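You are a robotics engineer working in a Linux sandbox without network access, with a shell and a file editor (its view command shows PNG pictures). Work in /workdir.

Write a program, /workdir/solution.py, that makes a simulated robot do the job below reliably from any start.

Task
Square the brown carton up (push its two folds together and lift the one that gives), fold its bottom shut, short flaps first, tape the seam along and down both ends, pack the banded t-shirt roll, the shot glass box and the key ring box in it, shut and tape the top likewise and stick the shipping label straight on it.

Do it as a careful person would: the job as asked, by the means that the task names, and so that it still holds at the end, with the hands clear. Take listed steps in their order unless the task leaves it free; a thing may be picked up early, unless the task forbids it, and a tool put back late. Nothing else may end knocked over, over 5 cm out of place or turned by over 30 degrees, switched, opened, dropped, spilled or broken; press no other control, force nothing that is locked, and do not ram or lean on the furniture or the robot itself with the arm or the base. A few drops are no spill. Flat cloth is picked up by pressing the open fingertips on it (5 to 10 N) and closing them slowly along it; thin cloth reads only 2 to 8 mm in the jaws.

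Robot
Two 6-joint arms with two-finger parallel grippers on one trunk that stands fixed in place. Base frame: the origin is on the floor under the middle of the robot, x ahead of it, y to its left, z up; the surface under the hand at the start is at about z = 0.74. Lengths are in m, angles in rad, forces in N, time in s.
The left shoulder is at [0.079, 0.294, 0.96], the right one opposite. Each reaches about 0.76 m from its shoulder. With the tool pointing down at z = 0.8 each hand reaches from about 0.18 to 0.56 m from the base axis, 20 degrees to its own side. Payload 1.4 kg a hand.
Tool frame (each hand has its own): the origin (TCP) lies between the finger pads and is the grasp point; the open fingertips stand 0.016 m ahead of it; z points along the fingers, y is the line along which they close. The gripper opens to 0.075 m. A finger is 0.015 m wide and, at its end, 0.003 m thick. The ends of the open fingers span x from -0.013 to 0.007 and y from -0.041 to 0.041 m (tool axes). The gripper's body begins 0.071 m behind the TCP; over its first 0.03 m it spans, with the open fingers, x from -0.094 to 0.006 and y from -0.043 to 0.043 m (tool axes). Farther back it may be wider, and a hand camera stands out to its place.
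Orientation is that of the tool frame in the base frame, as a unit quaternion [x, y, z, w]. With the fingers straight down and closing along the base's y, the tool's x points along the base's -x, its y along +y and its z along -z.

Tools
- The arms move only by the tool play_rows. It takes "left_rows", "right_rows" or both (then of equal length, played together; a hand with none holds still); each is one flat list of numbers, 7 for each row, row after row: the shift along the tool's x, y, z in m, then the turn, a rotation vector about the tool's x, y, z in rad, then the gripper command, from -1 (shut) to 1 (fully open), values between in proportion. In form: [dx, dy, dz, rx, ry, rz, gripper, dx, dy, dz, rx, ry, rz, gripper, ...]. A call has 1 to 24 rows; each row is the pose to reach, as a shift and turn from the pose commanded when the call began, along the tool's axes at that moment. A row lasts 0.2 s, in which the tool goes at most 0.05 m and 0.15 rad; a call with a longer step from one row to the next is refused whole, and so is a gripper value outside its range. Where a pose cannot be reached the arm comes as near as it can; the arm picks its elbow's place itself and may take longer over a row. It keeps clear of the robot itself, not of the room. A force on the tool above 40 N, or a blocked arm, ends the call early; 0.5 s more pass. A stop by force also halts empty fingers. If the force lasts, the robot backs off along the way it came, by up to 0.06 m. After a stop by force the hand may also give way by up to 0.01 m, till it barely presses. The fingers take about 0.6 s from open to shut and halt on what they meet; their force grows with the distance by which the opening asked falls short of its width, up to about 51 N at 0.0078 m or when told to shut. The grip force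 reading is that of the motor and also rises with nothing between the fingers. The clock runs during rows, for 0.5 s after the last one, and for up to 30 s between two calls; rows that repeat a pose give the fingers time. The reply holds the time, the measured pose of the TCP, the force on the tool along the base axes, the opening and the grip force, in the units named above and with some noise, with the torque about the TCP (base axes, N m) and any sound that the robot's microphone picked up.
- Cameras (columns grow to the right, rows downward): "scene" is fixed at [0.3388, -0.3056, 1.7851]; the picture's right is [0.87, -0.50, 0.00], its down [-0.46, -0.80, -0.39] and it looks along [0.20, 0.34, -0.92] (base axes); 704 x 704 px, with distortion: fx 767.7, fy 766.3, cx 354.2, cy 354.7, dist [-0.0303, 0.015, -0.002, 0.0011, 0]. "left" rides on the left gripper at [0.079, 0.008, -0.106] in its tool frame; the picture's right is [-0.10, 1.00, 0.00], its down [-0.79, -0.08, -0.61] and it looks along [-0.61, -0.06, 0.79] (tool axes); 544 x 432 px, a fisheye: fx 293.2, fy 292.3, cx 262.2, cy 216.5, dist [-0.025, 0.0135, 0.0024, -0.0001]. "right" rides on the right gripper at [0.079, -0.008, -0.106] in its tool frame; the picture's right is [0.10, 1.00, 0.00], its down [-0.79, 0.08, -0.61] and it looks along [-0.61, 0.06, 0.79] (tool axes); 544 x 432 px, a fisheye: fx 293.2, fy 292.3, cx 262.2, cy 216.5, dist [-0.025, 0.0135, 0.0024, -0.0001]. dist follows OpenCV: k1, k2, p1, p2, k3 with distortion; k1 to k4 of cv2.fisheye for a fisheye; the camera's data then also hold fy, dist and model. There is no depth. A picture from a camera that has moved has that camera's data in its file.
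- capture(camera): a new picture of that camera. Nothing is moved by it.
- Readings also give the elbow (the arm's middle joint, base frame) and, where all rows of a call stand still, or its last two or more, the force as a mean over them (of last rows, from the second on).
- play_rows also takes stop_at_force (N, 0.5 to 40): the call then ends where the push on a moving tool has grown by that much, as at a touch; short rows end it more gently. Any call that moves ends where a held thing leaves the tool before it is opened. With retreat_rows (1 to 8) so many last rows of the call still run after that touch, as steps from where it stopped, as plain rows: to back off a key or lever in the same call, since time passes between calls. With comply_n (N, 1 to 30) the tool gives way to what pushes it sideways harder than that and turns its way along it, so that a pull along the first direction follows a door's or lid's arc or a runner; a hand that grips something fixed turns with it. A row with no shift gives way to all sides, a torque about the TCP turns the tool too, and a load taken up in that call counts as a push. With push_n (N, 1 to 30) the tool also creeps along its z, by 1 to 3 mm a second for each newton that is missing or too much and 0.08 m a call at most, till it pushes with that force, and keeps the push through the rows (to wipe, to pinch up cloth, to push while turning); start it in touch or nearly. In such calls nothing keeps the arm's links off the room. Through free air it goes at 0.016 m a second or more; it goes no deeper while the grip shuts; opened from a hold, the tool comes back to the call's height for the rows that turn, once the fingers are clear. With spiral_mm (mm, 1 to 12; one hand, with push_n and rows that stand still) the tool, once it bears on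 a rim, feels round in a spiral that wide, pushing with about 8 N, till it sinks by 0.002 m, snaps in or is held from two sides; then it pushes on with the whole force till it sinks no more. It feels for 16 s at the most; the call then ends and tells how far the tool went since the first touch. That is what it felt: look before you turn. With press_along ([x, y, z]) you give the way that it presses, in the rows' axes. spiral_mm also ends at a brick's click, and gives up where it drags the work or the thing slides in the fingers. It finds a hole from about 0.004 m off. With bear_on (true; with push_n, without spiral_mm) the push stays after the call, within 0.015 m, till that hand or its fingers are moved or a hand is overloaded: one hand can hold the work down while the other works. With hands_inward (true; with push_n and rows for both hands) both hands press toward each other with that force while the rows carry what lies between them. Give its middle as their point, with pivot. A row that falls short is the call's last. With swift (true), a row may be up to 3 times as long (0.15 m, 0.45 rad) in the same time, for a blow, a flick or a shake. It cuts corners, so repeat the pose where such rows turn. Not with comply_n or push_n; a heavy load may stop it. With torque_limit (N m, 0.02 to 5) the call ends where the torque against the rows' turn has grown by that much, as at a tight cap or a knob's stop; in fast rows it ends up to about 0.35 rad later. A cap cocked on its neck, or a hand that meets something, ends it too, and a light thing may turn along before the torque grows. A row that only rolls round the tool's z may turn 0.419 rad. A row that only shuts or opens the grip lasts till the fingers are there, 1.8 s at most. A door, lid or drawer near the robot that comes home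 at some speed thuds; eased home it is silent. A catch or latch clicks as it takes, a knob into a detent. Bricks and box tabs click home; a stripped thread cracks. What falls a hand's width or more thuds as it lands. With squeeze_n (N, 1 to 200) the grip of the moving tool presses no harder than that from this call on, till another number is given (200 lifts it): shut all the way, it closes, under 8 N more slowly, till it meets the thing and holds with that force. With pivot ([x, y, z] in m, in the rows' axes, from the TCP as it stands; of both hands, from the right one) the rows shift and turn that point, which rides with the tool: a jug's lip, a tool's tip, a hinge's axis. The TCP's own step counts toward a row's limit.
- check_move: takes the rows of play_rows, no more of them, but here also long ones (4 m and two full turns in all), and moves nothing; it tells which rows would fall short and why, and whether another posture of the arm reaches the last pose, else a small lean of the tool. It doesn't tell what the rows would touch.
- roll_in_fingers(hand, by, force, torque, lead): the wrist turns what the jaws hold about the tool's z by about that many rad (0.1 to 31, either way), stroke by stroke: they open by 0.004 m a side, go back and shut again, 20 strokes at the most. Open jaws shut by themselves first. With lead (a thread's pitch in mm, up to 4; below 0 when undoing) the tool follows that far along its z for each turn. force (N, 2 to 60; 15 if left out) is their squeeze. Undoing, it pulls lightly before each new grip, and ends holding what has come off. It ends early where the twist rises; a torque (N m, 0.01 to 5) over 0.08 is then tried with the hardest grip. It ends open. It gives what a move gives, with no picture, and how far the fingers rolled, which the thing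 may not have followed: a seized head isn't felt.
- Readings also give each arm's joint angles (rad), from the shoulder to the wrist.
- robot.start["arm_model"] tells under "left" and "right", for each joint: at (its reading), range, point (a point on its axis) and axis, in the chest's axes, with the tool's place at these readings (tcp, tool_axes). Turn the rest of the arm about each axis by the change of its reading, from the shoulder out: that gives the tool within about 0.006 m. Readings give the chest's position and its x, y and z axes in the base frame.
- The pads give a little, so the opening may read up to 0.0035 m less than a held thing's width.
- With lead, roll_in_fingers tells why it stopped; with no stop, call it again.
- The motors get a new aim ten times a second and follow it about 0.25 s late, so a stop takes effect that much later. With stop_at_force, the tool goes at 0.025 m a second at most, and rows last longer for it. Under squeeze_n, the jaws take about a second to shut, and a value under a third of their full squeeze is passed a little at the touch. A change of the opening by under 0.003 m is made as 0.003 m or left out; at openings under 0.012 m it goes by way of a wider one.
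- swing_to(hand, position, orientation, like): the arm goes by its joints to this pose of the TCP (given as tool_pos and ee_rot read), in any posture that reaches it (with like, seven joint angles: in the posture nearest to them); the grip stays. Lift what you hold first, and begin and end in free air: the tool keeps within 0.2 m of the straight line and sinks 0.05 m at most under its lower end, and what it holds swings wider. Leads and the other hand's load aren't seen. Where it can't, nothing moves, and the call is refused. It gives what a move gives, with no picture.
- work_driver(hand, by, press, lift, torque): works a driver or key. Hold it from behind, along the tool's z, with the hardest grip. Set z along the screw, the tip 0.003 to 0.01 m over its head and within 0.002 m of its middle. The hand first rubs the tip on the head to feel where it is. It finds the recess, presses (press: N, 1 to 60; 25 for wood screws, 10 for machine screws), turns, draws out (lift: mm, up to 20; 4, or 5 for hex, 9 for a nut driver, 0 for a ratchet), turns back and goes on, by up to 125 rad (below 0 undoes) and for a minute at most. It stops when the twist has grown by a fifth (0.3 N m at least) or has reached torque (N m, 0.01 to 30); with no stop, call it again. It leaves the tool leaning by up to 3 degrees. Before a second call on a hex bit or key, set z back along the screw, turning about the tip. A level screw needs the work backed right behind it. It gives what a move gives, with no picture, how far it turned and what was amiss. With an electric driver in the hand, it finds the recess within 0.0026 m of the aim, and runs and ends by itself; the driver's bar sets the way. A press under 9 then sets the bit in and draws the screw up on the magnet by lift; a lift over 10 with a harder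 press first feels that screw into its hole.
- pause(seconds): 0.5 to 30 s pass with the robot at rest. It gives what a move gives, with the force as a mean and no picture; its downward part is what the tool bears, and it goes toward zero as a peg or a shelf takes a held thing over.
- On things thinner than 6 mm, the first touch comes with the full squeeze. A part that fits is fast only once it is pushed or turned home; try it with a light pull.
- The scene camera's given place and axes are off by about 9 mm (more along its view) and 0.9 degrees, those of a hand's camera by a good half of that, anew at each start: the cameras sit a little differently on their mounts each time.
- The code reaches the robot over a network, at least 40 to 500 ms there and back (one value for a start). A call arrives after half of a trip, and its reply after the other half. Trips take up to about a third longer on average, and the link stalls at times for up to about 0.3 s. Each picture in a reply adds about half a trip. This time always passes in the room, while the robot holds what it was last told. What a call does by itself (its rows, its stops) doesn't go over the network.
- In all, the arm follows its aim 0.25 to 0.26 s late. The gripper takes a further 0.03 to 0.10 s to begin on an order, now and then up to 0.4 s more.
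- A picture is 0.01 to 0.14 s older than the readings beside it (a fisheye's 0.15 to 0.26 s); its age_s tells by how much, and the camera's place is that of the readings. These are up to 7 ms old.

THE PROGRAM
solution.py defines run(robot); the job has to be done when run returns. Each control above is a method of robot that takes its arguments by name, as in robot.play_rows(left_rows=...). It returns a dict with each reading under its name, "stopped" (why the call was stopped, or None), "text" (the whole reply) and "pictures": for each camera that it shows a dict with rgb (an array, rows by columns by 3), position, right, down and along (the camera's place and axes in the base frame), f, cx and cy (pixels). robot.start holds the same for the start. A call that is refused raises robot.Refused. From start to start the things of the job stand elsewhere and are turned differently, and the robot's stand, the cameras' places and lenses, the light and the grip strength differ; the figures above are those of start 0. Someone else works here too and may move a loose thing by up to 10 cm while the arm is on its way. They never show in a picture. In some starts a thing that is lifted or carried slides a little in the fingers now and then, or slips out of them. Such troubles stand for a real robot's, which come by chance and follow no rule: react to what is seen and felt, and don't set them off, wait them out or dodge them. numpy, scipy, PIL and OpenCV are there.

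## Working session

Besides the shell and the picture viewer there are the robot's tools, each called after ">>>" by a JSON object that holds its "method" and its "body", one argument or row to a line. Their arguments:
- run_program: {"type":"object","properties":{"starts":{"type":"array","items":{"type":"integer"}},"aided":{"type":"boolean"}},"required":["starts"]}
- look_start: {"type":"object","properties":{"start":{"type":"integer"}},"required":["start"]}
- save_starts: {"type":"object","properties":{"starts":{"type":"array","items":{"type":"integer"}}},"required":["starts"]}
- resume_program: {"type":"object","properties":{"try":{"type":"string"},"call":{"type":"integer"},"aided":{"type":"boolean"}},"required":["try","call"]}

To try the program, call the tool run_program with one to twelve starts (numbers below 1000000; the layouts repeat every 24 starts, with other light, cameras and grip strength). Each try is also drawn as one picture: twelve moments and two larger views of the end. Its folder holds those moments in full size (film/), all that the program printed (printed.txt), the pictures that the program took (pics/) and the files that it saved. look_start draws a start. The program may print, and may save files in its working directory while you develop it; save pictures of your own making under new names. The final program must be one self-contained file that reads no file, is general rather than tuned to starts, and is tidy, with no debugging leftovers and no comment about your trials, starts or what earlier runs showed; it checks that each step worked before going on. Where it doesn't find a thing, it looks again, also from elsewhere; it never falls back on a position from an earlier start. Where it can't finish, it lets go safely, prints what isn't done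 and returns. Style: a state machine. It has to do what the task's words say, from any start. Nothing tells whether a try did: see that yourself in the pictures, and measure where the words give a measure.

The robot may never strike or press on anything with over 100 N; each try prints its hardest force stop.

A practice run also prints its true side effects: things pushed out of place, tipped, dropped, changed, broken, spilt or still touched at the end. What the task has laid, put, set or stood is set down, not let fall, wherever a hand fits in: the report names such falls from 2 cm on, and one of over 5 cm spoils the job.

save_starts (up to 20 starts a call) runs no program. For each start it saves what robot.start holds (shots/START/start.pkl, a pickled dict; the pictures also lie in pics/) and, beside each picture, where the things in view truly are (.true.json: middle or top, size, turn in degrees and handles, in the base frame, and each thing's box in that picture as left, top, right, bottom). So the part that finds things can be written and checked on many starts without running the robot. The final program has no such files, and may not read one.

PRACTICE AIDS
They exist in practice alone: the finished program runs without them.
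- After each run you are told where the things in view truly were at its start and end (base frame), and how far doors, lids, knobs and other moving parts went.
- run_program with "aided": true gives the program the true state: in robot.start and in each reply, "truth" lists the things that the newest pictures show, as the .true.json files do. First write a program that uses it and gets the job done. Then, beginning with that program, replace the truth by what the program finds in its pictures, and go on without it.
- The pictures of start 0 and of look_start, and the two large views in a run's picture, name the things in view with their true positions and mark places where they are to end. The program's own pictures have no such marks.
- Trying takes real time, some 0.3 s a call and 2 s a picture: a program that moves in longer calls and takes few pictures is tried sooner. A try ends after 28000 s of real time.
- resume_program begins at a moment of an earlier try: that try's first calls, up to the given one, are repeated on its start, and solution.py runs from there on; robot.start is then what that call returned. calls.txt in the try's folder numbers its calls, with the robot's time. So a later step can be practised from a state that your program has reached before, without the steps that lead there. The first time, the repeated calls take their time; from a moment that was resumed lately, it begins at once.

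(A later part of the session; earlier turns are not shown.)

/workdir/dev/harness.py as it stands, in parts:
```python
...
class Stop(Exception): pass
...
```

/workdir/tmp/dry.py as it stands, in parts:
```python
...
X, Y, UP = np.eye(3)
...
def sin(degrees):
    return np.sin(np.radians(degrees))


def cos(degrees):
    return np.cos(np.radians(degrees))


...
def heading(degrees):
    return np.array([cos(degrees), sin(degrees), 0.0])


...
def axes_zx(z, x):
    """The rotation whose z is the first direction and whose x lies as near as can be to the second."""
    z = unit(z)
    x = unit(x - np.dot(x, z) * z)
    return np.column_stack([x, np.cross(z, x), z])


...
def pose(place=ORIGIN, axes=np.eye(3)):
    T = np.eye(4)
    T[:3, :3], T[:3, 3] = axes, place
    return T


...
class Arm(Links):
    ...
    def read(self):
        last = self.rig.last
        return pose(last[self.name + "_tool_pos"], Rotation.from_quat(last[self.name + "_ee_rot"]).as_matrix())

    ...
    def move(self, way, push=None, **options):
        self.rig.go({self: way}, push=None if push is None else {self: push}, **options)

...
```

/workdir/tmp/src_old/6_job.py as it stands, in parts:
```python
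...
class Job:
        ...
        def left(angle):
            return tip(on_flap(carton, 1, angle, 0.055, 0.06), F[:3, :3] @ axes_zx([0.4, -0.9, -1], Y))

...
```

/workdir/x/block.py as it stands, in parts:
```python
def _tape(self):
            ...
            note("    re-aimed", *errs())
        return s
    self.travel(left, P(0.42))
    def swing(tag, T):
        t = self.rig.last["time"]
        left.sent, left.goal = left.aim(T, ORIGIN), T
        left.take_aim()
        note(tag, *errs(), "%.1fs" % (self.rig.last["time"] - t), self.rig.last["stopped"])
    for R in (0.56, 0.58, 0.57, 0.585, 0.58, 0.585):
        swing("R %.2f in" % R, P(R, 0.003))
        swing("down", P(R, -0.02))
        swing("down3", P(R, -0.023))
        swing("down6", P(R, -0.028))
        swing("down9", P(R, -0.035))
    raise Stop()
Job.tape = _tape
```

>>> {"method": "resume_program", "body": {
  "try": "087_start1",
  "call": 251
}}

```text
start 1: the program ran to its end; ended at 589 s after 38 calls; force stops 0; side effects: tape gun is still touched; picture: runs/091_start1/film.png
truly, at the start (base frame, m): banded t-shirt roll middle [0.426, 0.372, 0.76], turned 81.0 degrees; brown carton inside top [0.511, 0.166, 0.818], turned -107.0 degrees; shot glass box middle [0.591, -0.168, 0.762], turned -99.0 degrees; key ring box middle [0.406, -0.133, 0.753], turned -25.0 degrees; shipping label middle [0.681, -0.152, 0.815], turned -90.0 degrees; white shot glass middle [0.467, -0.626, 0.78], turned -90.0 degrees; silicone wrap middle [0.472, -0.348, 0.772], turned -90.0 degrees; oven rack middle [0.532, -0.49, 0.799], turned -90.0 degrees; brown carton left bottom flap middle [0.481, 0.207, 0.748], turned to 0.0 degrees (shut 90.0, open 0.0); silicone wrap middle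 [0.555, -0.348, 0.772], turned -90.0 degrees; brown carton front bottom flap middle [0.468, 0.179, 0.742], turned to 0.0 degrees (shut 90.0, open 0.0); silicone wrap middle [0.472, -0.265, 0.772], turned -90.0 degrees; brown carton back bottom flap middle [0.424, 0.036, 0.751], turned to 0.0 degrees (shut 90.0, open 0.0); white shot glass middle [0.613, -0.626, 0.78], turned -90.0 degrees; silicone wrap middle [0.555, -0.265, 0.772], turned -90.0 degrees; brown carton left wall middle [0.562, 0.182, 0.748], turned to 2.0 degrees (shut 90.0, open 0.0)
truly, at the end (base frame, m): brown carton middle [0.42, 0.028, 0.866], turned -160.0 degrees; banded t-shirt roll middle [0.301, 0.32, 0.76], turned 0.0 degrees; brown carton inside top [0.446, -0.044, 0.911], turned -160.0 degrees; shot glass box middle [0.278, -0.318, 0.762], turned 0.0 degrees; key ring box middle [0.26, -0.418, 0.753], turned 60.0 degrees; shipping label middle [0.681, -0.152, 0.815], turned -90.0 degrees; red tape gun middle [0.655, 0.236, 1.015], turned 134.0 degrees; silicone wrap middle [0.472, -0.348, 0.772], turned -90.0 degrees; brown carton left bottom flap middle [0.511, -0.02, 0.915], turned to 87.1 degrees (shut 90.0, open 0.0); brown carton left wall middle [0.547, -0.007, 0.866], turned to 89.8 degrees (shut 90.0, open 0.0); white shot glass middle [0.467, -0.626, 0.78], turned -90.0 degrees; brown carton front bottom flap middle [0.43, 0.0, 0.941], turned to 50.9 degrees (shut 90.0, open 0.0); silicone wrap middle [0.472, -0.265, 0.772], turned -90.0 degrees; leaflet middle [0.903, 0.095, 0.879], turned -90.0 degrees; oven rack middle [0.532, -0.49, 0.799], turned -90.0 degrees; silicone wrap middle [0.555, -0.348, 0.772], turned -90.0 degrees
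truly, parts that move: brown carton left bottom flap turns from 90 (shut) to 0 (open) degrees: 0 at the start, 0 to 90 on the way, 87.1 at the end; brown carton front bottom flap turns from 90 (shut) to 0 (open) degrees: 0 at the start, 0 to 90.3 on the way, 50.9 at the end; brown carton back bottom flap turns from 90 (shut) to 0 (open) degrees: 0 at the start, 0 to 88.9 on the way, 48.4 at the end; brown carton left wall turns from 90 (shut) to 0 (open) degrees: 2 at the start, 2 to 89.8 on the way, 89.8 at the end; brown carton right bottom flap turns from 90 (shut) to 0 (open) degrees: 90 at the start, 86.9 to 90 on the way, 86.9 at the end; brown carton back wall turns from 90 (shut) to 0 (open) degrees: 90.4 at the start, 90.2 to 90.4 on the way, 90.2 at the end; brown carton right wall turns from 90 (shut) to 0 (open) degrees: 89.6 at the start, 89.6 to 89.8 on the way, 89.8 at the end; brown carton left top flap turns from 90 (shut) to 0 (open) degrees: 0 at the start, 0 to 0 on the way, 0 at the end
```

```bash
cd /workdir; cut -c1-120 runs/091_start1/log.txt | sed -n 4,110p | sed 's/\. /,/g; s/  */ /g'
```

```text
R 0.56 in [ 1,-20,-33,-95, 1, 10.] 72 12.6 1.2s None
down [ -0, -22, -18,-110, 1, 10.] 71 12.9 0.9s None
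down3 [ 3, -21, -18,-107, 2, 10.] 70 12.7 0.9s None
down6 [ 1, -24, -17,-110, 1, 10.] 71 12.8 0.9s None
down9 [ 1, -24, -19,-111, 1, 10.] 71 13.0 0.9s None
R 0.58 in [ -0,-23,-26,-97, 1, 10.] 72 12.5 0.9s None
down [ 1, -22, -20,-114, 2, 10.] 73 13.1 0.9s None
down3 [ 1, -21, -17,-113, 1, 10.] 71 12.8 0.9s None
down6 [ -0, -21, -17,-113, 1, 10.] 71 13.0 0.9s None
down9 [ 1, -23, -17,-113, 1, 10.] 72 13.0 0.9s None
R 0.57 in [ -0, -37, -27,-100, -1, 10.] 82 13.8 0.9s None
down [ -0, -20, -17,-108, -1, 10.] 68 12.5 0.9s None
down3 [ 1, -23, -17,-113, 1, 10.] 71 13.0 0.9s None
down6 [ -0, -23, -17,-111, 1, 10.] 72 12.9 0.8s None
down9 [ -2, -21, -19,-110, -1, 10.] 70 12.8 0.9s None
R 0.58 in [ -0,-23,-28,-96, 1, 10.] 74 12.7 1.0s None
down [ -0, -21, -19,-114, 1, 10.] 73 13.1 0.9s None
down3 [ -0, -19, -21,-113, 1, 10.] 72 13.0 0.9s None
down6 [ -0, -23, -16,-113, 1, 10.] 71 12.8 0.9s None
down9 [ -0, -22, -16,-115, 1, 10.] 72 13.0 0.8s None
R 0.58 in [ 3, -35, -33,-101, 2, 10.] 84 13.8 1.0s None
down [ 3, -22, -20,-104, 1, 10.] 69 12.4 0.9s None
down3 [ -0, -21, -22,-105, 1, 10.] 71 12.7 0.9s None
down6 [ 3, -23, -19,-106, 2, 10.] 70 12.6 0.9s None
down9 [ 1, -22, -22,-108, 1, 10.] 72 12.8 0.8s None
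R 0.58 in [ -0,-40,-31,-95, 1, 10.] 85 13.8 1.0s None
down [ 1, -21, -17,-104, 1, 10.] 70 12.4 0.9s None
down3 [ 1, -24, -17,-106, 1, 10.] 72 12.8 0.8s None
down6 [ 1, -23, -19,-104, 1, 10.] 71 12.7 1.0s None
down9 [ 1, -24, -18,-108, 1, 10.] 72 12.7 0.8s None
== END tape #289 t=589
```

```bash
cd /workdir; python3 - <<'EOF'
s=open('x/block.py').read()
a=s.index("    for R in (0.56, 0.58, 0.57"); b=s.index("    raise Stop()")
s=s[:a]+'''    def Q(pitch):
        return pose(left.base + 0.5 * heading(-5) + 0.2 * UP, axes_zx(heading(-5) * cos(pitch) + UP * sin(pitch), -UP))
    left.move(Q(10))
    for mover in (swing, go, swing, go):
        for pitch in (14, 18, 22, 25, 28, 10):
            mover(mover.__name__ + " %d" % pitch, Q(pitch))
'''+s[b:]
open('x/block.py','w').write(s)
EOF
dev/build 87:1:251 CHECKS=False x/block.py
```

```text
resume 087_start1 call 251 ck_0251_tape.pkl
```

>>> {"method": "resume_program", "body": {
  "try": "087_start1",
  "call": 251
}}

```text
start 1: the program ran to its end; ended at 612 s after 57 calls; force stops 0; side effects: tape gun is still touched; picture: runs/092_start1/film.png
truly, at the start (base frame, m): banded t-shirt roll middle [0.426, 0.372, 0.76], turned 81.0 degrees; brown carton inside top [0.511, 0.166, 0.818], turned -107.0 degrees; shot glass box middle [0.591, -0.168, 0.762], turned -99.0 degrees; key ring box middle [0.406, -0.133, 0.753], turned -25.0 degrees; shipping label middle [0.681, -0.152, 0.815], turned -90.0 degrees; white shot glass middle [0.467, -0.626, 0.78], turned -90.0 degrees; silicone wrap middle [0.472, -0.348, 0.772], turned -90.0 degrees; oven rack middle [0.532, -0.49, 0.799], turned -90.0 degrees; brown carton left bottom flap middle [0.481, 0.207, 0.748], turned to 0.0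 degrees (shut 90.0, open 0.0); silicone wrap middle [0.555, -0.348, 0.772], turned -90.0 degrees; brown carton front bottom flap middle [0.468, 0.179, 0.742], turned to 0.0 degrees (shut 90.0, open 0.0); silicone wrap middle [0.472, -0.265, 0.772], turned -90.0 degrees; brown carton back bottom flap middle [0.424, 0.036, 0.751], turned to 0.0 degrees (shut 90.0, open 0.0); white shot glass middle [0.613, -0.626, 0.78], turned -90.0 degrees; silicone wrap middle [0.555, -0.265, 0.772], turned -90.0 degrees; brown carton left wall middle [0.562, 0.182, 0.748], turned to 2.0 degrees (shut 90.0, open 0.0)
truly, at the end (base frame, m): brown carton middle [0.419, 0.026, 0.866], turned -160.0 degrees; banded t-shirt roll middle [0.301, 0.32, 0.76], turned 0.0 degrees; brown carton inside top [0.445, -0.046, 0.911], turned -160.0 degrees; shot glass box middle [0.278, -0.318, 0.762], turned 0.0 degrees; key ring box middle [0.26, -0.418, 0.753], turned 60.0 degrees; shipping label middle [0.681, -0.152, 0.815], turned -90.0 degrees; red tape gun middle [0.582, 0.241, 1.099], turned -2.0 degrees; silicone wrap middle [0.472, -0.348, 0.772], turned -90.0 degrees; white shot glass middle [0.467, -0.626, 0.78], turned -90.0 degrees; brown carton front bottom flap middle [0.429, -0.002, 0.941], turned to 50.8 degrees (shut 90.0, open 0.0); brown carton left bottom flap middle [0.509, -0.022, 0.915], turned to 87.1 degrees (shut 90.0, open 0.0); silicone wrap middle [0.472, -0.265, 0.772], turned -90.0 degrees; oven rack middle [0.532, -0.49, 0.799], turned -90.0 degrees; brown carton left wall middle [0.545, -0.009, 0.866], turned to 89.8 degrees (shut 90.0, open 0.0); silicone wrap middle [0.555, -0.348, 0.772], turned -90.0 degrees; brown carton right wall middle [0.345, -0.083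, 0.866], turned to 89.8 degrees (shut 90.0, open 0.0)
truly, parts that move: brown carton left bottom flap turns from 90 (shut) to 0 (open) degrees: 0 at the start, 0 to 90 on the way, 87.1 at the end; brown carton front bottom flap turns from 90 (shut) to 0 (open) degrees: 0 at the start, 0 to 90.3 on the way, 50.8 at the end; brown carton back bottom flap turns from 90 (shut) to 0 (open) degrees: 0 at the start, 0 to 88.9 on the way, 48.4 at the end; brown carton left wall turns from 90 (shut) to 0 (open) degrees: 2 at the start, 2 to 89.8 on the way, 89.8 at the end; brown carton right bottom flap turns from 90 (shut) to 0 (open) degrees: 90 at the start, 86.9 to 90 on the way, 86.9 at the end; brown carton back wall turns from 90 (shut) to 0 (open) degrees: 90.4 at the start, 90.2 to 90.4 on the way, 90.2 at the end; brown carton right wall turns from 90 (shut) to 0 (open) degrees: 89.6 at the start, 89.6 to 89.8 on the way, 89.8 at the end; brown carton left top flap turns from 90 (shut) to 0 (open) degrees: 0 at the start, 0 to 0 on the way, 0 at the end
```

```bash
cd /workdir; grep -v ">>" runs/092_start1/log.txt | cut -c1-90 | sed -n 4,110p | sed 's/\. /,/g; s/  */ /g'
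```

```text
swing 14 [ -4, -22, -22,-114, -4, 10.] 74 13.3 1.0s None
swing 18 [ -2, -19, -23,-117, 1, 11.] 75 13.4 0.9s None
swing 22 [ -2, -22, -21,-120, 1, 10.] 77 13.5 0.9s None
swing 25 [ -2, -22, -23,-112, 1, 6.] 76 13.2 0.9s None
swing 28 [ 1, -23, -21,-116, 6, 8.] 77 13.5 0.9s None
swing 10 [ -0, -32, -33,-110, 2, 6.] 84 14.2 1.1s None
go 14 stopped in row 1 (left hand): the arm was blocked;
 re-aimed [ -0, -30, -32,-114, 3, 10.] 84 14.3
go 18 stopped in row 1 (left hand): the arm was blocked;
 re-aimed [ -4, -32, -28,-115, -1, 10.] 84 14.2
go 22 stopped in row 1 (left hand): the arm was blocked;
 re-aimed [ -0, -36, -28,-113, 1, 10.] 85 14.2
go 25 [ -4, -21, -18,-117, -1, 11.] 75 13.1
go 28 stopped in row 1 (left hand): the arm was blocked;
 re-aimed [ -4, -35, -30,-116, 1, 13.] 85 14.4
go 10 [ -0, -32, -31,-111, 2, 8.] 83 14.2
swing 14 [ -2, -16, -16,-119, -4, 8.] 71 12.9 1.0s None
swing 18 [ 1, -21, -21,-117, 1, 11.] 76 13.4 0.9s None
swing 22 [ -0, -22, -21,-121, 1, 10.] 77 13.6 0.9s None
swing 25 [ -2, -21, -19,-126, 1, 11.] 76 13.7 0.9s None
swing 28 [ -4, -24, -23,-116, 3, 10.] 77 13.4 0.9s None
swing 10 [ 1, -32, -35,-104, 3, 8.] 83 14.1 1.1s None
go 14 stopped in row 1 (left hand): the arm was blocked;
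 re-aimed [ 1, -34, -34,-105, 3, 10.] 84 14.0
go 18 stopped in row 1 (left hand): the arm was blocked;
 re-aimed [ -2, -30, -32,-121, 1, 8.] 85 14.6
go 22 stopped in row 1 (left hand): the arm was blocked;
 re-aimed [ 1, -36, -33,-109, 6, 8.] 86 14.4
go 25 [ -2, -19, -21,-110, 4, 10.] 73 12.9
go 28 stopped in row 1 (left hand): the arm was blocked;
 re-aimed [ 1, -30, -32,-121, 4, 11.] 85 14.7
go 10 [ 1, -34, -31,-108, 3, 8.] 83 14.1
== END tape #308 t=612
```

```bash
cd /workdir
for d in runs/086_* runs/087_*; do echo "${d#runs/}"; awk '/check shut/{f=1} /^==/{f=0} f&&/find_carton|TROUBLE/' $d/log.txt | sed 's/.*find_carton//; s/ up 1.00//' | cut -c1-130; done
```

```text
086_start0
 c [0.432 0.008 0.865] yaw 24.3 shear 1 flaps [90. 90. 90. 90.] | off [-1.6 -1.1 -1.3] -0.0 shear 0 flaps [ 0. -0.  0. -0.] (1.7s)
 c [0.432 0.008 0.865] yaw 24.3 shear 0 flaps [90. 90. 90. 90.] | off [-1.6 -1.1 -1.3] -0.1 shear 0 flaps [ 0. -0.  0. -0.] (1.7s)
 c [0.427 0.015 0.793] yaw 24.5 shear -0 flaps [90. 90. 90. 90.] | off [-2.6 -2.2  0.9] 0.2 shear -0 flaps [ 0. -0.  0. -0.] (0.9s
 c [0.427 0.015 0.793] yaw 24.5 shear -0 flaps [90. 90. 90. 90.] | off [-2.6 -2.1  0.9] 0.2 shear -0 flaps [ 0. -1.  0. -0.] (0.8s
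086_start3
 c [0.428 0.013 0.865] yaw 25.3 shear 2 flaps [90. 89. 90. 90.] | off [-1.8  0.4 -1.1] 0.1 shear 1 flaps [ 0. -2.  0. -1.] (0.8s)
 c [0.427 0.012 0.865] yaw 25.2 shear 2 flaps [90. 87. 90. 90.] | off [-2.3 -0.  -1.1] 0.0 shear 2 flaps [-0. -3. -0. -1.] (0.9s)
 c [0.428 0.022 0.793] yaw 24.9 shear -1 flaps [90. 88. 90. 77.] | off [-1.   1.1  0.8] -0.2 shear -1 flaps [ -0.  -2.  -0. -13.] 
 c [0.429 0.022 0.793] yaw 24.9 shear -2 flaps [90. 87. 90. 79.] | off [-0.7  1.1  0.8] -0.2 shear -1 flaps [ -0.  -4.  -0. -11.] 
086_start5
 c [0.426 0.008 0.865] yaw 23.5 shear 3 flaps [90. 89. 90. 89.] | off [-1.7 -1.2 -1.2] -0.1 shear 2 flaps [ 0. -1.  0. -1.] (0.9s)
 c [0.426 0.008 0.865] yaw 23.5 shear 3 flaps [90. 89. 90. 89.] | off [-1.7 -1.2 -1.2] -0.1 shear 2 flaps [ 0. -1.  0. -1.] (0.9s)
 c [0.427 0.003 0.865] yaw 23.4 shear 5 flaps [90. 90. 90. 90.] | off [-4.6 -1.8 -1.2] -0.3 shear 5 flaps [ 0. -0.  0. -0.] (1.0s)
 c [0.427 0.004 0.865] yaw 23.4 shear 5 flaps [90. 90. 90. 90.] | off [-4.6 -1.7 -1.2] -0.3 shear 5 flaps [ 0. -0.  0. -0.] (0.9s)
 c [0.435 0.002 0.865] yaw 23.4 shear 5 flaps [90. 90. 90. 90.] | off [-4.8 -1.7 -1.2] -0.2 shear 5 flaps [ 0. -0.  0. -0.] (0.9s)
 c [0.435 0.002 0.865] yaw 23.4 shear 5 flaps [90. 90. 90. 90.] | off [-4.8 -2.  -1.2] -0.3 shear 5 flaps [ 0. -0.  0. -0.] (0.9s)
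 c [ 0.441 -0.     0.865] yaw 24.4 shear 5 flaps [90. 90. 90. 90.] | off [-4.7 -2.2 -1.2] -0.1 shear 5 flaps [ 0. -0.  0. -0.] (1.
 c [ 0.441 -0.     0.865] yaw 24.4 shear 5 flaps [90. 90. 90. 90.] | off [-4.7 -2.1 -1.2] -0.2 shear 5 flaps [ 0. -0.  0. -0.] (1.
086_start7
 c [0.426 0.011 0.865] yaw 23.9 shear 1 flaps [90. 88. 90. 89.] | off [-1.7 -0.7 -1.3] -0.1 shear 0 flaps [-0. -2. -0. -1.] (0.9s)
 c [0.426 0.011 0.865] yaw 23.9 shear 1 flaps [90. 88. 90. 88.] | off [-1.8 -0.8 -1.3] -0.1 shear 0 flaps [-0. -2. -0. -2.] (0.9s)
 c [0.428 0.008 0.865] yaw 24.8 shear 1 flaps [90. 88. 90. 89.] | off [-1.5 -0.3 -1.3] -0.1 shear 0 flaps [-0. -2. -0. -1.] (1.0s)
 c [0.428 0.008 0.865] yaw 24.7 shear 1 flaps [90. 88. 90. 88.] | off [-1.5 -0.3 -1.3] -0.1 shear 0 flaps [-0. -2. -0. -2.] (1.0s)
 c [0.427 0.017 0.793] yaw 24.0 shear 1 flaps [90. 89. 90. 80.] | off [-3.8 -0.7  0.8] 0.0 shear 1 flaps [ -0.  -2.  -0. -10.] (1.
 c [0.427 0.017 0.793] yaw 23.9 shear 1 flaps [90. 89. 90. 80.] | off [-3.8 -0.8  0.8] -0.0 shear 1 flaps [ -0.  -2.  -0. -10.] (1
086_start8
 c [0.427 0.013 0.865] yaw 24.5 shear 3 flaps [90. 87. 90. 82.] | off [-3.3 -0.1 -1.3] 0.4 shear 2 flaps [-0. -3. -0. -8.] (7.0s)
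 c [0.427 0.013 0.865] yaw 24.5 shear 3 flaps [90. 88. 90. 79.] | off [-3.4 -0.1 -1.3] 0.4 shear 2 flaps [ -0.  -3.  -0. -10.] (7.
 c [0.426 0.015 0.793] yaw 24.6 shear -1 flaps [90. 88. 90. 76.] | off [-2.8 -0.4  0.9] 0.3 shear -0 flaps [ -0.  -2.  -0. -14.] (
 c [0.426 0.015 0.793] yaw 24.6 shear -1 flaps [90. 88. 90. 76.] | off [-2.8 -0.3  0.9] 0.3 shear -0 flaps [ -0.  -2.  -0. -14.] (
086_start9
 None (10.4s)
 c [0.434 0.009 0.865] yaw 24.6 shear 1 flaps [90. 87. 90. 83.] | off [-0.3  1.1 -1.3] 0.2 shear 0 flaps [-0. -3. -0. -7.] (7.9s)
 c [0.434 0.009 0.865] yaw 24.6 shear 1 flaps [90. 87. 90. 83.] | off [-0.3  1.2 -1.3] 0.2 shear 0 flaps [-0. -3. -0. -7.] (7.7s)
 c [0.43  0.019 0.793] yaw 25.1 shear -1 flaps [90. 85. 90. 85.] | off [-0.8  0.6  0.8] 0.1 shear -0 flaps [-0. -5. -0. -6.] (7.6s
 c [0.43  0.019 0.793] yaw 25.1 shear -1 flaps [90. 85. 90. 85.] | off [-1.   0.5  0.8] 0.1 shear -0 flaps [-0. -5. -0. -5.] (7.7s
087_start1
 c [0.426 0.013 0.865] yaw 24.4 shear -0 flaps [90. 81. 90. 90.] | off [-1.3 -0.9 -1.3] -0.0 shear -1 flaps [  0. -10.   0.   1.] 
 c [0.426 0.013 0.865] yaw 24.3 shear -0 flaps [90. 78. 90. 90.] | off [-1.4 -0.9 -1.3] -0.1 shear -1 flaps [  0. -13.   0.   1.] 
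 c [0.428 0.006 0.865] yaw 25.9 shear 1 flaps [89. 81. 89.  3.] | off [-2.2 -1.2 -1.3] -0.2 shear 0 flaps [ -1. -10.  -1. -87.] (1
 c [0.428 0.006 0.865] yaw 25.9 shear 1 flaps [89. 80. 89.  3.] | off [-2.3 -1.3 -1.3] -0.2 shear 0 flaps [ -1. -11.  -1. -87.] (1
** TROUBLE shut_long #289 a long flap is not down ['shut_long:1873']
 c [0.429 0.004 0.793] yaw 26.2 shear 0 flaps [-1. -1.  3. -2.] | off [ -0.9  -3.1 -73.3] -0.2 shear -0 flaps [-91. -91. -87. -92.
 c [0.429 0.004 0.793] yaw 26.2 shear -0 flaps [-1. -0.  3. -2.] | off [ -1.   -2.9 -73.3] -0.1 shear -0 flaps [-91. -91. -87. -92
** TROUBLE shut_long #310 a long flap is not down ['shut_long:1873']
 None (10.6s)
 c [0.46  0.075 0.793] yaw 62.7 shear -5 flaps [88. 62. 88. 62.] | off [ -2.   20.3 -73.3] 0.4 shear -5 flaps [ -1.   9.  -1. -15.
 c [0.467 0.085 0.793] yaw 61.6 shear 1 flaps [89. 58. 89. 73.] | off [  5.4  30.5 -73.3] -0.8 shear 1 flaps [ 0.  6.  0. -4.] (8.
** TROUBLE shut_long #334 a long flap is not down ['shut_long:1873']
 c [0.446 0.028 0.793] yaw 21.5 shear -0 flaps [0. 0. 3. 3.] | off [ -1.1  -2.5 -73. ] -0.5 shear -0 flaps [-90. -90. -87. -87.] (
 c [0.445 0.026 0.793] yaw 21.9 shear 1 flaps [-1. -1.  4.  3.] | off [ -1.7  -4.4 -73. ] -0.2 shear 0 flaps [-91. -92. -86. -87.]
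** TROUBLE shut_long #428 a long flap is not down ['shut_long:1873']
087_start10
 c [0.433 0.008 0.865] yaw 20.9 shear 4 flaps [90. 89. 90. 89.] | off [-4.  -0.8 -1.3] 0.0 shear 2 flaps [-0. -1. -0. -2.] (8.5s)
 c [0.433 0.008 0.865] yaw 20.9 shear 3 flaps [90. 89. 90. 87.] | off [-3.8 -0.7 -1.3] 0.1 shear 2 flaps [-0. -1. -0. -3.] (8.6s)
 c [0.426 0.015 0.793] yaw 25.2 shear 3 flaps [90. 89. 90. 89.] | off [-5.1 -1.8  0.8] 0.3 shear 3 flaps [ 0. -1.  0. -1.] (9.4s)
 c [0.426 0.015 0.793] yaw 25.1 shear 3 flaps [90. 89. 90. 89.] | off [-5.3 -2.   0.8] 0.2 shear 4 flaps [ 0. -1.  0. -1.] (8.7s)
087_start11
 c [0.428 0.01  0.865] yaw 24.5 shear 2 flaps [90. 88. 90. 89.] | off [-2.3 -1.1 -1.3] 0.0 shear 2 flaps [-0. -2. -0. -1.] (9.0s)
 c [0.428 0.01  0.865] yaw 24.5 shear 2 flaps [90. 88. 90. 89.] | off [-2.4 -1.1 -1.3] 0.0 shear 2 flaps [-0. -2. -0. -1.] (8.6s)
 None (13.3s)
 c [0.436 0.005 0.865] yaw 26.1 shear 2 flaps [90. 89. 90. 90.] | off [-2.8 -0.3 -1.2] 0.3 shear 2 flaps [-0. -1. -0. -1.] (2.2s)
 c [0.436 0.005 0.865] yaw 26.1 shear 2 flaps [90. 89. 90. 89.] | off [-2.7 -0.3 -1.2] 0.2 shear 2 flaps [-0. -1. -0. -1.] (2.1s)
 c [0.427 0.016 0.793] yaw 24.1 shear 1 flaps [90. 88. 90. 89.] | off [-4.3 -1.2  0.8] -0.2 shear 2 flaps [-0. -2. -0. -1.] (8.0s)
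 c [0.427 0.016 0.793] yaw 24.0 shear 2 flaps [90. 90. 90. 77.] | off [-4.3 -1.   0.8] -0.2 shear 2 flaps [  0.  -0.   0. -14.] (8
087_start12
 c [0.423 0.017 0.865] yaw 24.6 shear 1 flaps [90. 86. 90. 89.] | off [-1.7  2.4 -1.3] -0.0 shear -0 flaps [ 0. -4.  0. -1.] (1.0s
 c [0.423 0.017 0.865] yaw 24.6 shear 1 flaps [90. 86. 90. 89.] | off [-1.7  2.4 -1.3] -0.0 shear -0 flaps [ 0. -4.  0. -1.] (1.0s
 c [0.423 0.015 0.793] yaw 23.7 shear -0 flaps [90. 87. 90. 89.] | off [-2.3  2.   0.9] -0.2 shear 0 flaps [ 0. -4.  0. -1.] (1.2s
 c [0.423 0.015 0.793] yaw 23.7 shear -0 flaps [90. 87. 90. 89.] | off [-2.3  2.   0.9] -0.2 shear 0 flaps [ 0. -4.  0. -1.] (1.2s
087_start13
 None (11.2s)
 c [0.431 0.009 0.865] yaw 24.3 shear 4 flaps [90. 87. 90. 73.] | off [-3.3 -2.6 -1.1] 0.7 shear 3 flaps [ -0.  -3.  -0. -18.] (7.
 c [0.429 0.009 0.865] yaw 24.1 shear 6 flaps [90. 88. 90. 68.] | off [-5.  -3.  -1.1] 0.5 shear 5 flaps [ -0.  -3.  -0. -23.] (6.
** TROUBLE shut_long #248 a long flap is not down ['shut_long:1873']
 None (10.8s)
 c [0.431 0.007 0.865] yaw 24.7 shear 5 flaps [90. 89. 90. 89.] | off [-4.9 -2.6 -1.1] 0.6 shear 5 flaps [-0. -1. -0. -1.] (8.8s)
 c [0.431 0.007 0.865] yaw 24.7 shear 5 flaps [90. 89. 90. 89.] | off [-5.  -2.8 -1.1] 0.5 shear 5 flaps [ 0. -1.  0. -1.] (8.7s)
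 c [0.428 0.016 0.793] yaw 24.3 shear 1 flaps [90. 90. 90. 68.] | off [-4.2 -2.8  0.9] 0.1 shear 2 flaps [ -0.  -1.  -0. -22.] (8.
 c [0.427 0.016 0.793] yaw 24.3 shear 1 flaps [90. 90. 90. 68.] | off [-4.3 -2.8  0.9] 0.1 shear 2 flaps [ -0.  -1.  -0. -22.] (8.
** TROUBLE shut_long #477 a long flap is not down ['shut_long:1873']
 c [0.43  0.015 0.793] yaw 24.7 shear 0 flaps [90. 90. 90. 71.] | off [-3.4 -2.6  0.9] 0.2 shear 1 flaps [ -0.  -1.  -0. -20.] (8.
 c [0.43  0.015 0.793] yaw 24.7 shear 1 flaps [90. 90. 90. 71.] | off [-3.8 -2.8  0.9] 0.2 shear 1 flaps [ -0.  -1.  -0. -20.] (8.
** TROUBLE shut_long #498 a long flap is not down ['shut_long:1873']
 c [0.432 0.014 0.793] yaw 25.1 shear 0 flaps [90. 90. 90. 71.] | off [-3.3 -2.5  0.9] 0.2 shear 1 flaps [ -0.  -0.  -0. -19.] (8.
 c [0.431 0.014 0.793] yaw 25.1 shear 1 flaps [90. 90. 90. 71.] | off [-3.7 -2.7  0.9] 0.2 shear 1 flaps [ -0.  -0.  -0. -20.] (8.
** TROUBLE shut_long #519 a long flap is not down ['shut_long:1873']
 c [0.434 0.013 0.793] yaw 25.7 shear 0 flaps [90. 90. 90. 71.] | off [-3.2 -2.4  0.9] 0.1 shear 1 flaps [ -0.  -1.  -0. -19.] (8.
 c [0.434 0.013 0.793] yaw 25.7 shear 1 flaps [90. 90. 90. 71.] | off [-3.6 -2.6  0.9] 0.1 shear 1 flaps [ -0.  -1.  -0. -19.] (8.
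** TROUBLE shut_long #540 a long flap is not down ['shut_long:1873']
087_start17
 c [0.429 0.013 0.865] yaw 24.4 shear 1 flaps [90. 87. 90. 83.] | off [-2.1  1.5 -1.3] -0.3 shear -0 flaps [-0. -3. -0. -8.] (0.9s
 c [0.429 0.013 0.865] yaw 24.4 shear 0 flaps [90. 87. 90. 83.] | off [-2.1  1.5 -1.3] -0.3 shear -0 flaps [-0. -3. -0. -7.] (0.9s
087_start2
 c [0.423 0.012 0.865] yaw 24.5 shear 4 flaps [90. 90. 90. 89.] | off [-4.1 -0.7 -1.2] 0.1 shear 3 flaps [-0. -0. -0. -1.] (8.9s)
 c [0.423 0.012 0.865] yaw 24.5 shear 4 flaps [90. 90. 90. 90.] | off [-4.6 -0.9 -1.2] -0.0 shear 3 flaps [ 0. -0.  0. -0.] (8.4s)
 c [0.426 0.003 0.865] yaw 26.1 shear 2 flaps [90. 89. 90. 89.] | off [-2.7 -0.1 -1.2] 0.1 shear 2 flaps [-0. -2. -0. -1.] (10.5s)
 c [0.426 0.003 0.865] yaw 26.0 shear 2 flaps [90. 89. 90. 79.] | off [-2.7 -0.  -1.2] 0.1 shear 2 flaps [ -0.  -1.  -0. -11.] (10
 c [0.43  0.    0.865] yaw 26.6 shear 2 flaps [90. 88. 90. 87.] | off [-3.  -0.1 -1.2] 0.2 shear 2 flaps [-0. -2. -0. -3.] (10.9s)
 c [ 0.428 -0.     0.865] yaw 26.5 shear 4 flaps [90. 89. 90. 79.] | off [-4.2 -0.7 -1.2] 0.1 shear 3 flaps [ -0.  -1.  -0. -11.] 
 c [ 0.415 -0.018  0.865] yaw 23.0 shear 3 flaps [90. 89. 90. 80.] | off [-3.  -0.1 -1.2] 0.0 shear 2 flaps [ -0.  -1.  -0. -10.] 
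 c [ 0.415 -0.018  0.865] yaw 22.9 shear 3 flaps [90. 89. 90. 80.] | off [-3.1 -0.2 -1.1] -0.0 shear 2 flaps [ -0.  -1.  -0. -10.]
087_start22
 c [0.43  0.014 0.865] yaw 21.6 shear 4 flaps [90. 90. 90. 87.] | off [-4.5 -1.7 -1.3] 0.5 shear 3 flaps [-0.  0. -0. -3.] (1.1s)
 c [0.43  0.014 0.865] yaw 21.4 shear 4 flaps [90. 91. 90. 77.] | off [-4.7 -1.8 -1.3] 0.3 shear 4 flaps [  0.   1.   0. -13.] (1.
 c [0.426 0.018 0.793] yaw 24.1 shear 2 flaps [90. 87. 90. 89.] | off [-4.2 -1.2  1. ] 0.5 shear 2 flaps [ 0. -3.  0. -1.] (1.3s)
 c [0.426 0.018 0.793] yaw 24.1 shear 2 flaps [90. 87. 90. 87.] | off [-4.2 -1.2  1. ] 0.5 shear 2 flaps [-0. -4. -0. -3.] (1.1s)
087_start24
 c [0.427 0.014 0.865] yaw 24.5 shear 0 flaps [90. 88. 90. 90.] | off [-2.7 -0.3 -1.3] 0.5 shear 0 flaps [ 0. -3.  0. -0.] (2.2s)
 c [0.427 0.014 0.865] yaw 24.5 shear 0 flaps [90. 88. 90. 90.] | off [-2.8 -0.4 -1.3] 0.5 shear 0 flaps [ 0. -3.  0. -0.] (2.2s)
 c [0.426 0.02  0.793] yaw 24.4 shear 1 flaps [90. 89. 90. 89.] | off [-4.3 -1.   0.9] 0.3 shear 1 flaps [ 0. -2.  0. -1.] (1.1s)
 c [0.426 0.02  0.793] yaw 24.4 shear 1 flaps [90. 88. 90. 89.] | off [-4.3 -1.   0.9] 0.3 shear 1 flaps [ 0. -2.  0. -1.] (1.2s)
087_start27
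 c [0.429 0.015 0.865] yaw 26.4 shear 0 flaps [90. 64. 90. 91.] | off [-0.6  2.  -1.2] -0.0 shear -0 flaps [  0. -26.   0.   1.] (
 c [0.429 0.015 0.865] yaw 26.4 shear 0 flaps [90. 64. 90. 91.] | off [-0.6  2.  -1.2] -0.0 shear -0 flaps [  0. -26.   0.   1.] (
** TROUBLE shut_long #249 a long flap is not down ['shut_long:1873']
 c [0.429 0.005 0.865] yaw 27.7 shear 1 flaps [90. 86. 90. 90.] | off [-0.8  2.6 -1.2] -0.0 shear -0 flaps [ 0. -4.  0. -1.] (1.0s
 c [0.429 0.005 0.865] yaw 27.7 shear 1 flaps [90. 86. 90. 90.] | off [-0.7  2.6 -1.2] -0.0 shear -0 flaps [ 0. -4.  0. -1.] (1.0s
 c [0.423 0.02  0.793] yaw 24.5 shear -0 flaps [90. 86. 90. 90.] | off [-2.1  2.   0.8] 0.0 shear 0 flaps [ 0. -4.  0. -1.] (1.1s)
 c [0.423 0.02  0.793] yaw 24.5 shear -0 flaps [90. 86. 90. 90.] | off [-2.1  2.   0.8] 0.0 shear 0 flaps [ 0. -4.  0. -1.] (1.1s)
087_start4
 c [0.428 0.013 0.865] yaw 23.8 shear 1 flaps [90. 85. 90. 89.] | off [-3.   0.9 -1.3] 0.0 shear 0 flaps [ 0. -5.  0. -2.] (1.1s)
 c [0.428 0.013 0.865] yaw 23.8 shear 1 flaps [90. 85. 90. 89.] | off [-3.1  1.  -1.3] -0.0 shear 0 flaps [ 0. -5.  0. -2.] (1.1s)
 c [0.427 0.02  0.793] yaw 24.2 shear -0 flaps [90. 86. 90. 89.] | off [-2.7  1.2  0.8] 0.2 shear 0 flaps [ 0. -4.  0. -1.] (1.3s)
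 c [0.427 0.02  0.793] yaw 24.2 shear -0 flaps [90. 86. 90. 89.] | off [-2.7  1.2  0.8] 0.2 shear 0 flaps [ 0. -4.  0. -1.] (1.2s)
087_start6
 c [0.426 0.015 0.865] yaw 24.6 shear 2 flaps [90. 87. 90. 89.] | off [-4.3  0.9 -1.3] -0.0 shear 2 flaps [ 0. -3.  0. -1.] (0.8s)
 c [0.426 0.015 0.865] yaw 24.6 shear 2 flaps [90. 87. 90. 82.] | off [-4.4  0.9 -1.3] -0.0 shear 2 flaps [-0. -4. -0. -8.] (0.9s)
 c [0.427 0.018 0.793] yaw 23.8 shear 2 flaps [90. 88. 90. 90.] | off [-5.2  0.   0.8] -0.1 shear 2 flaps [ 0. -2.  0. -1.] (9.5s)
 c [0.427 0.018 0.793] yaw 23.8 shear 2 flaps [90. 86. 90. 89.] | off [-5.2 -0.1  0.8] -0.1 shear 2 flaps [ 0. -4.  0. -1.] (8.9s)
```

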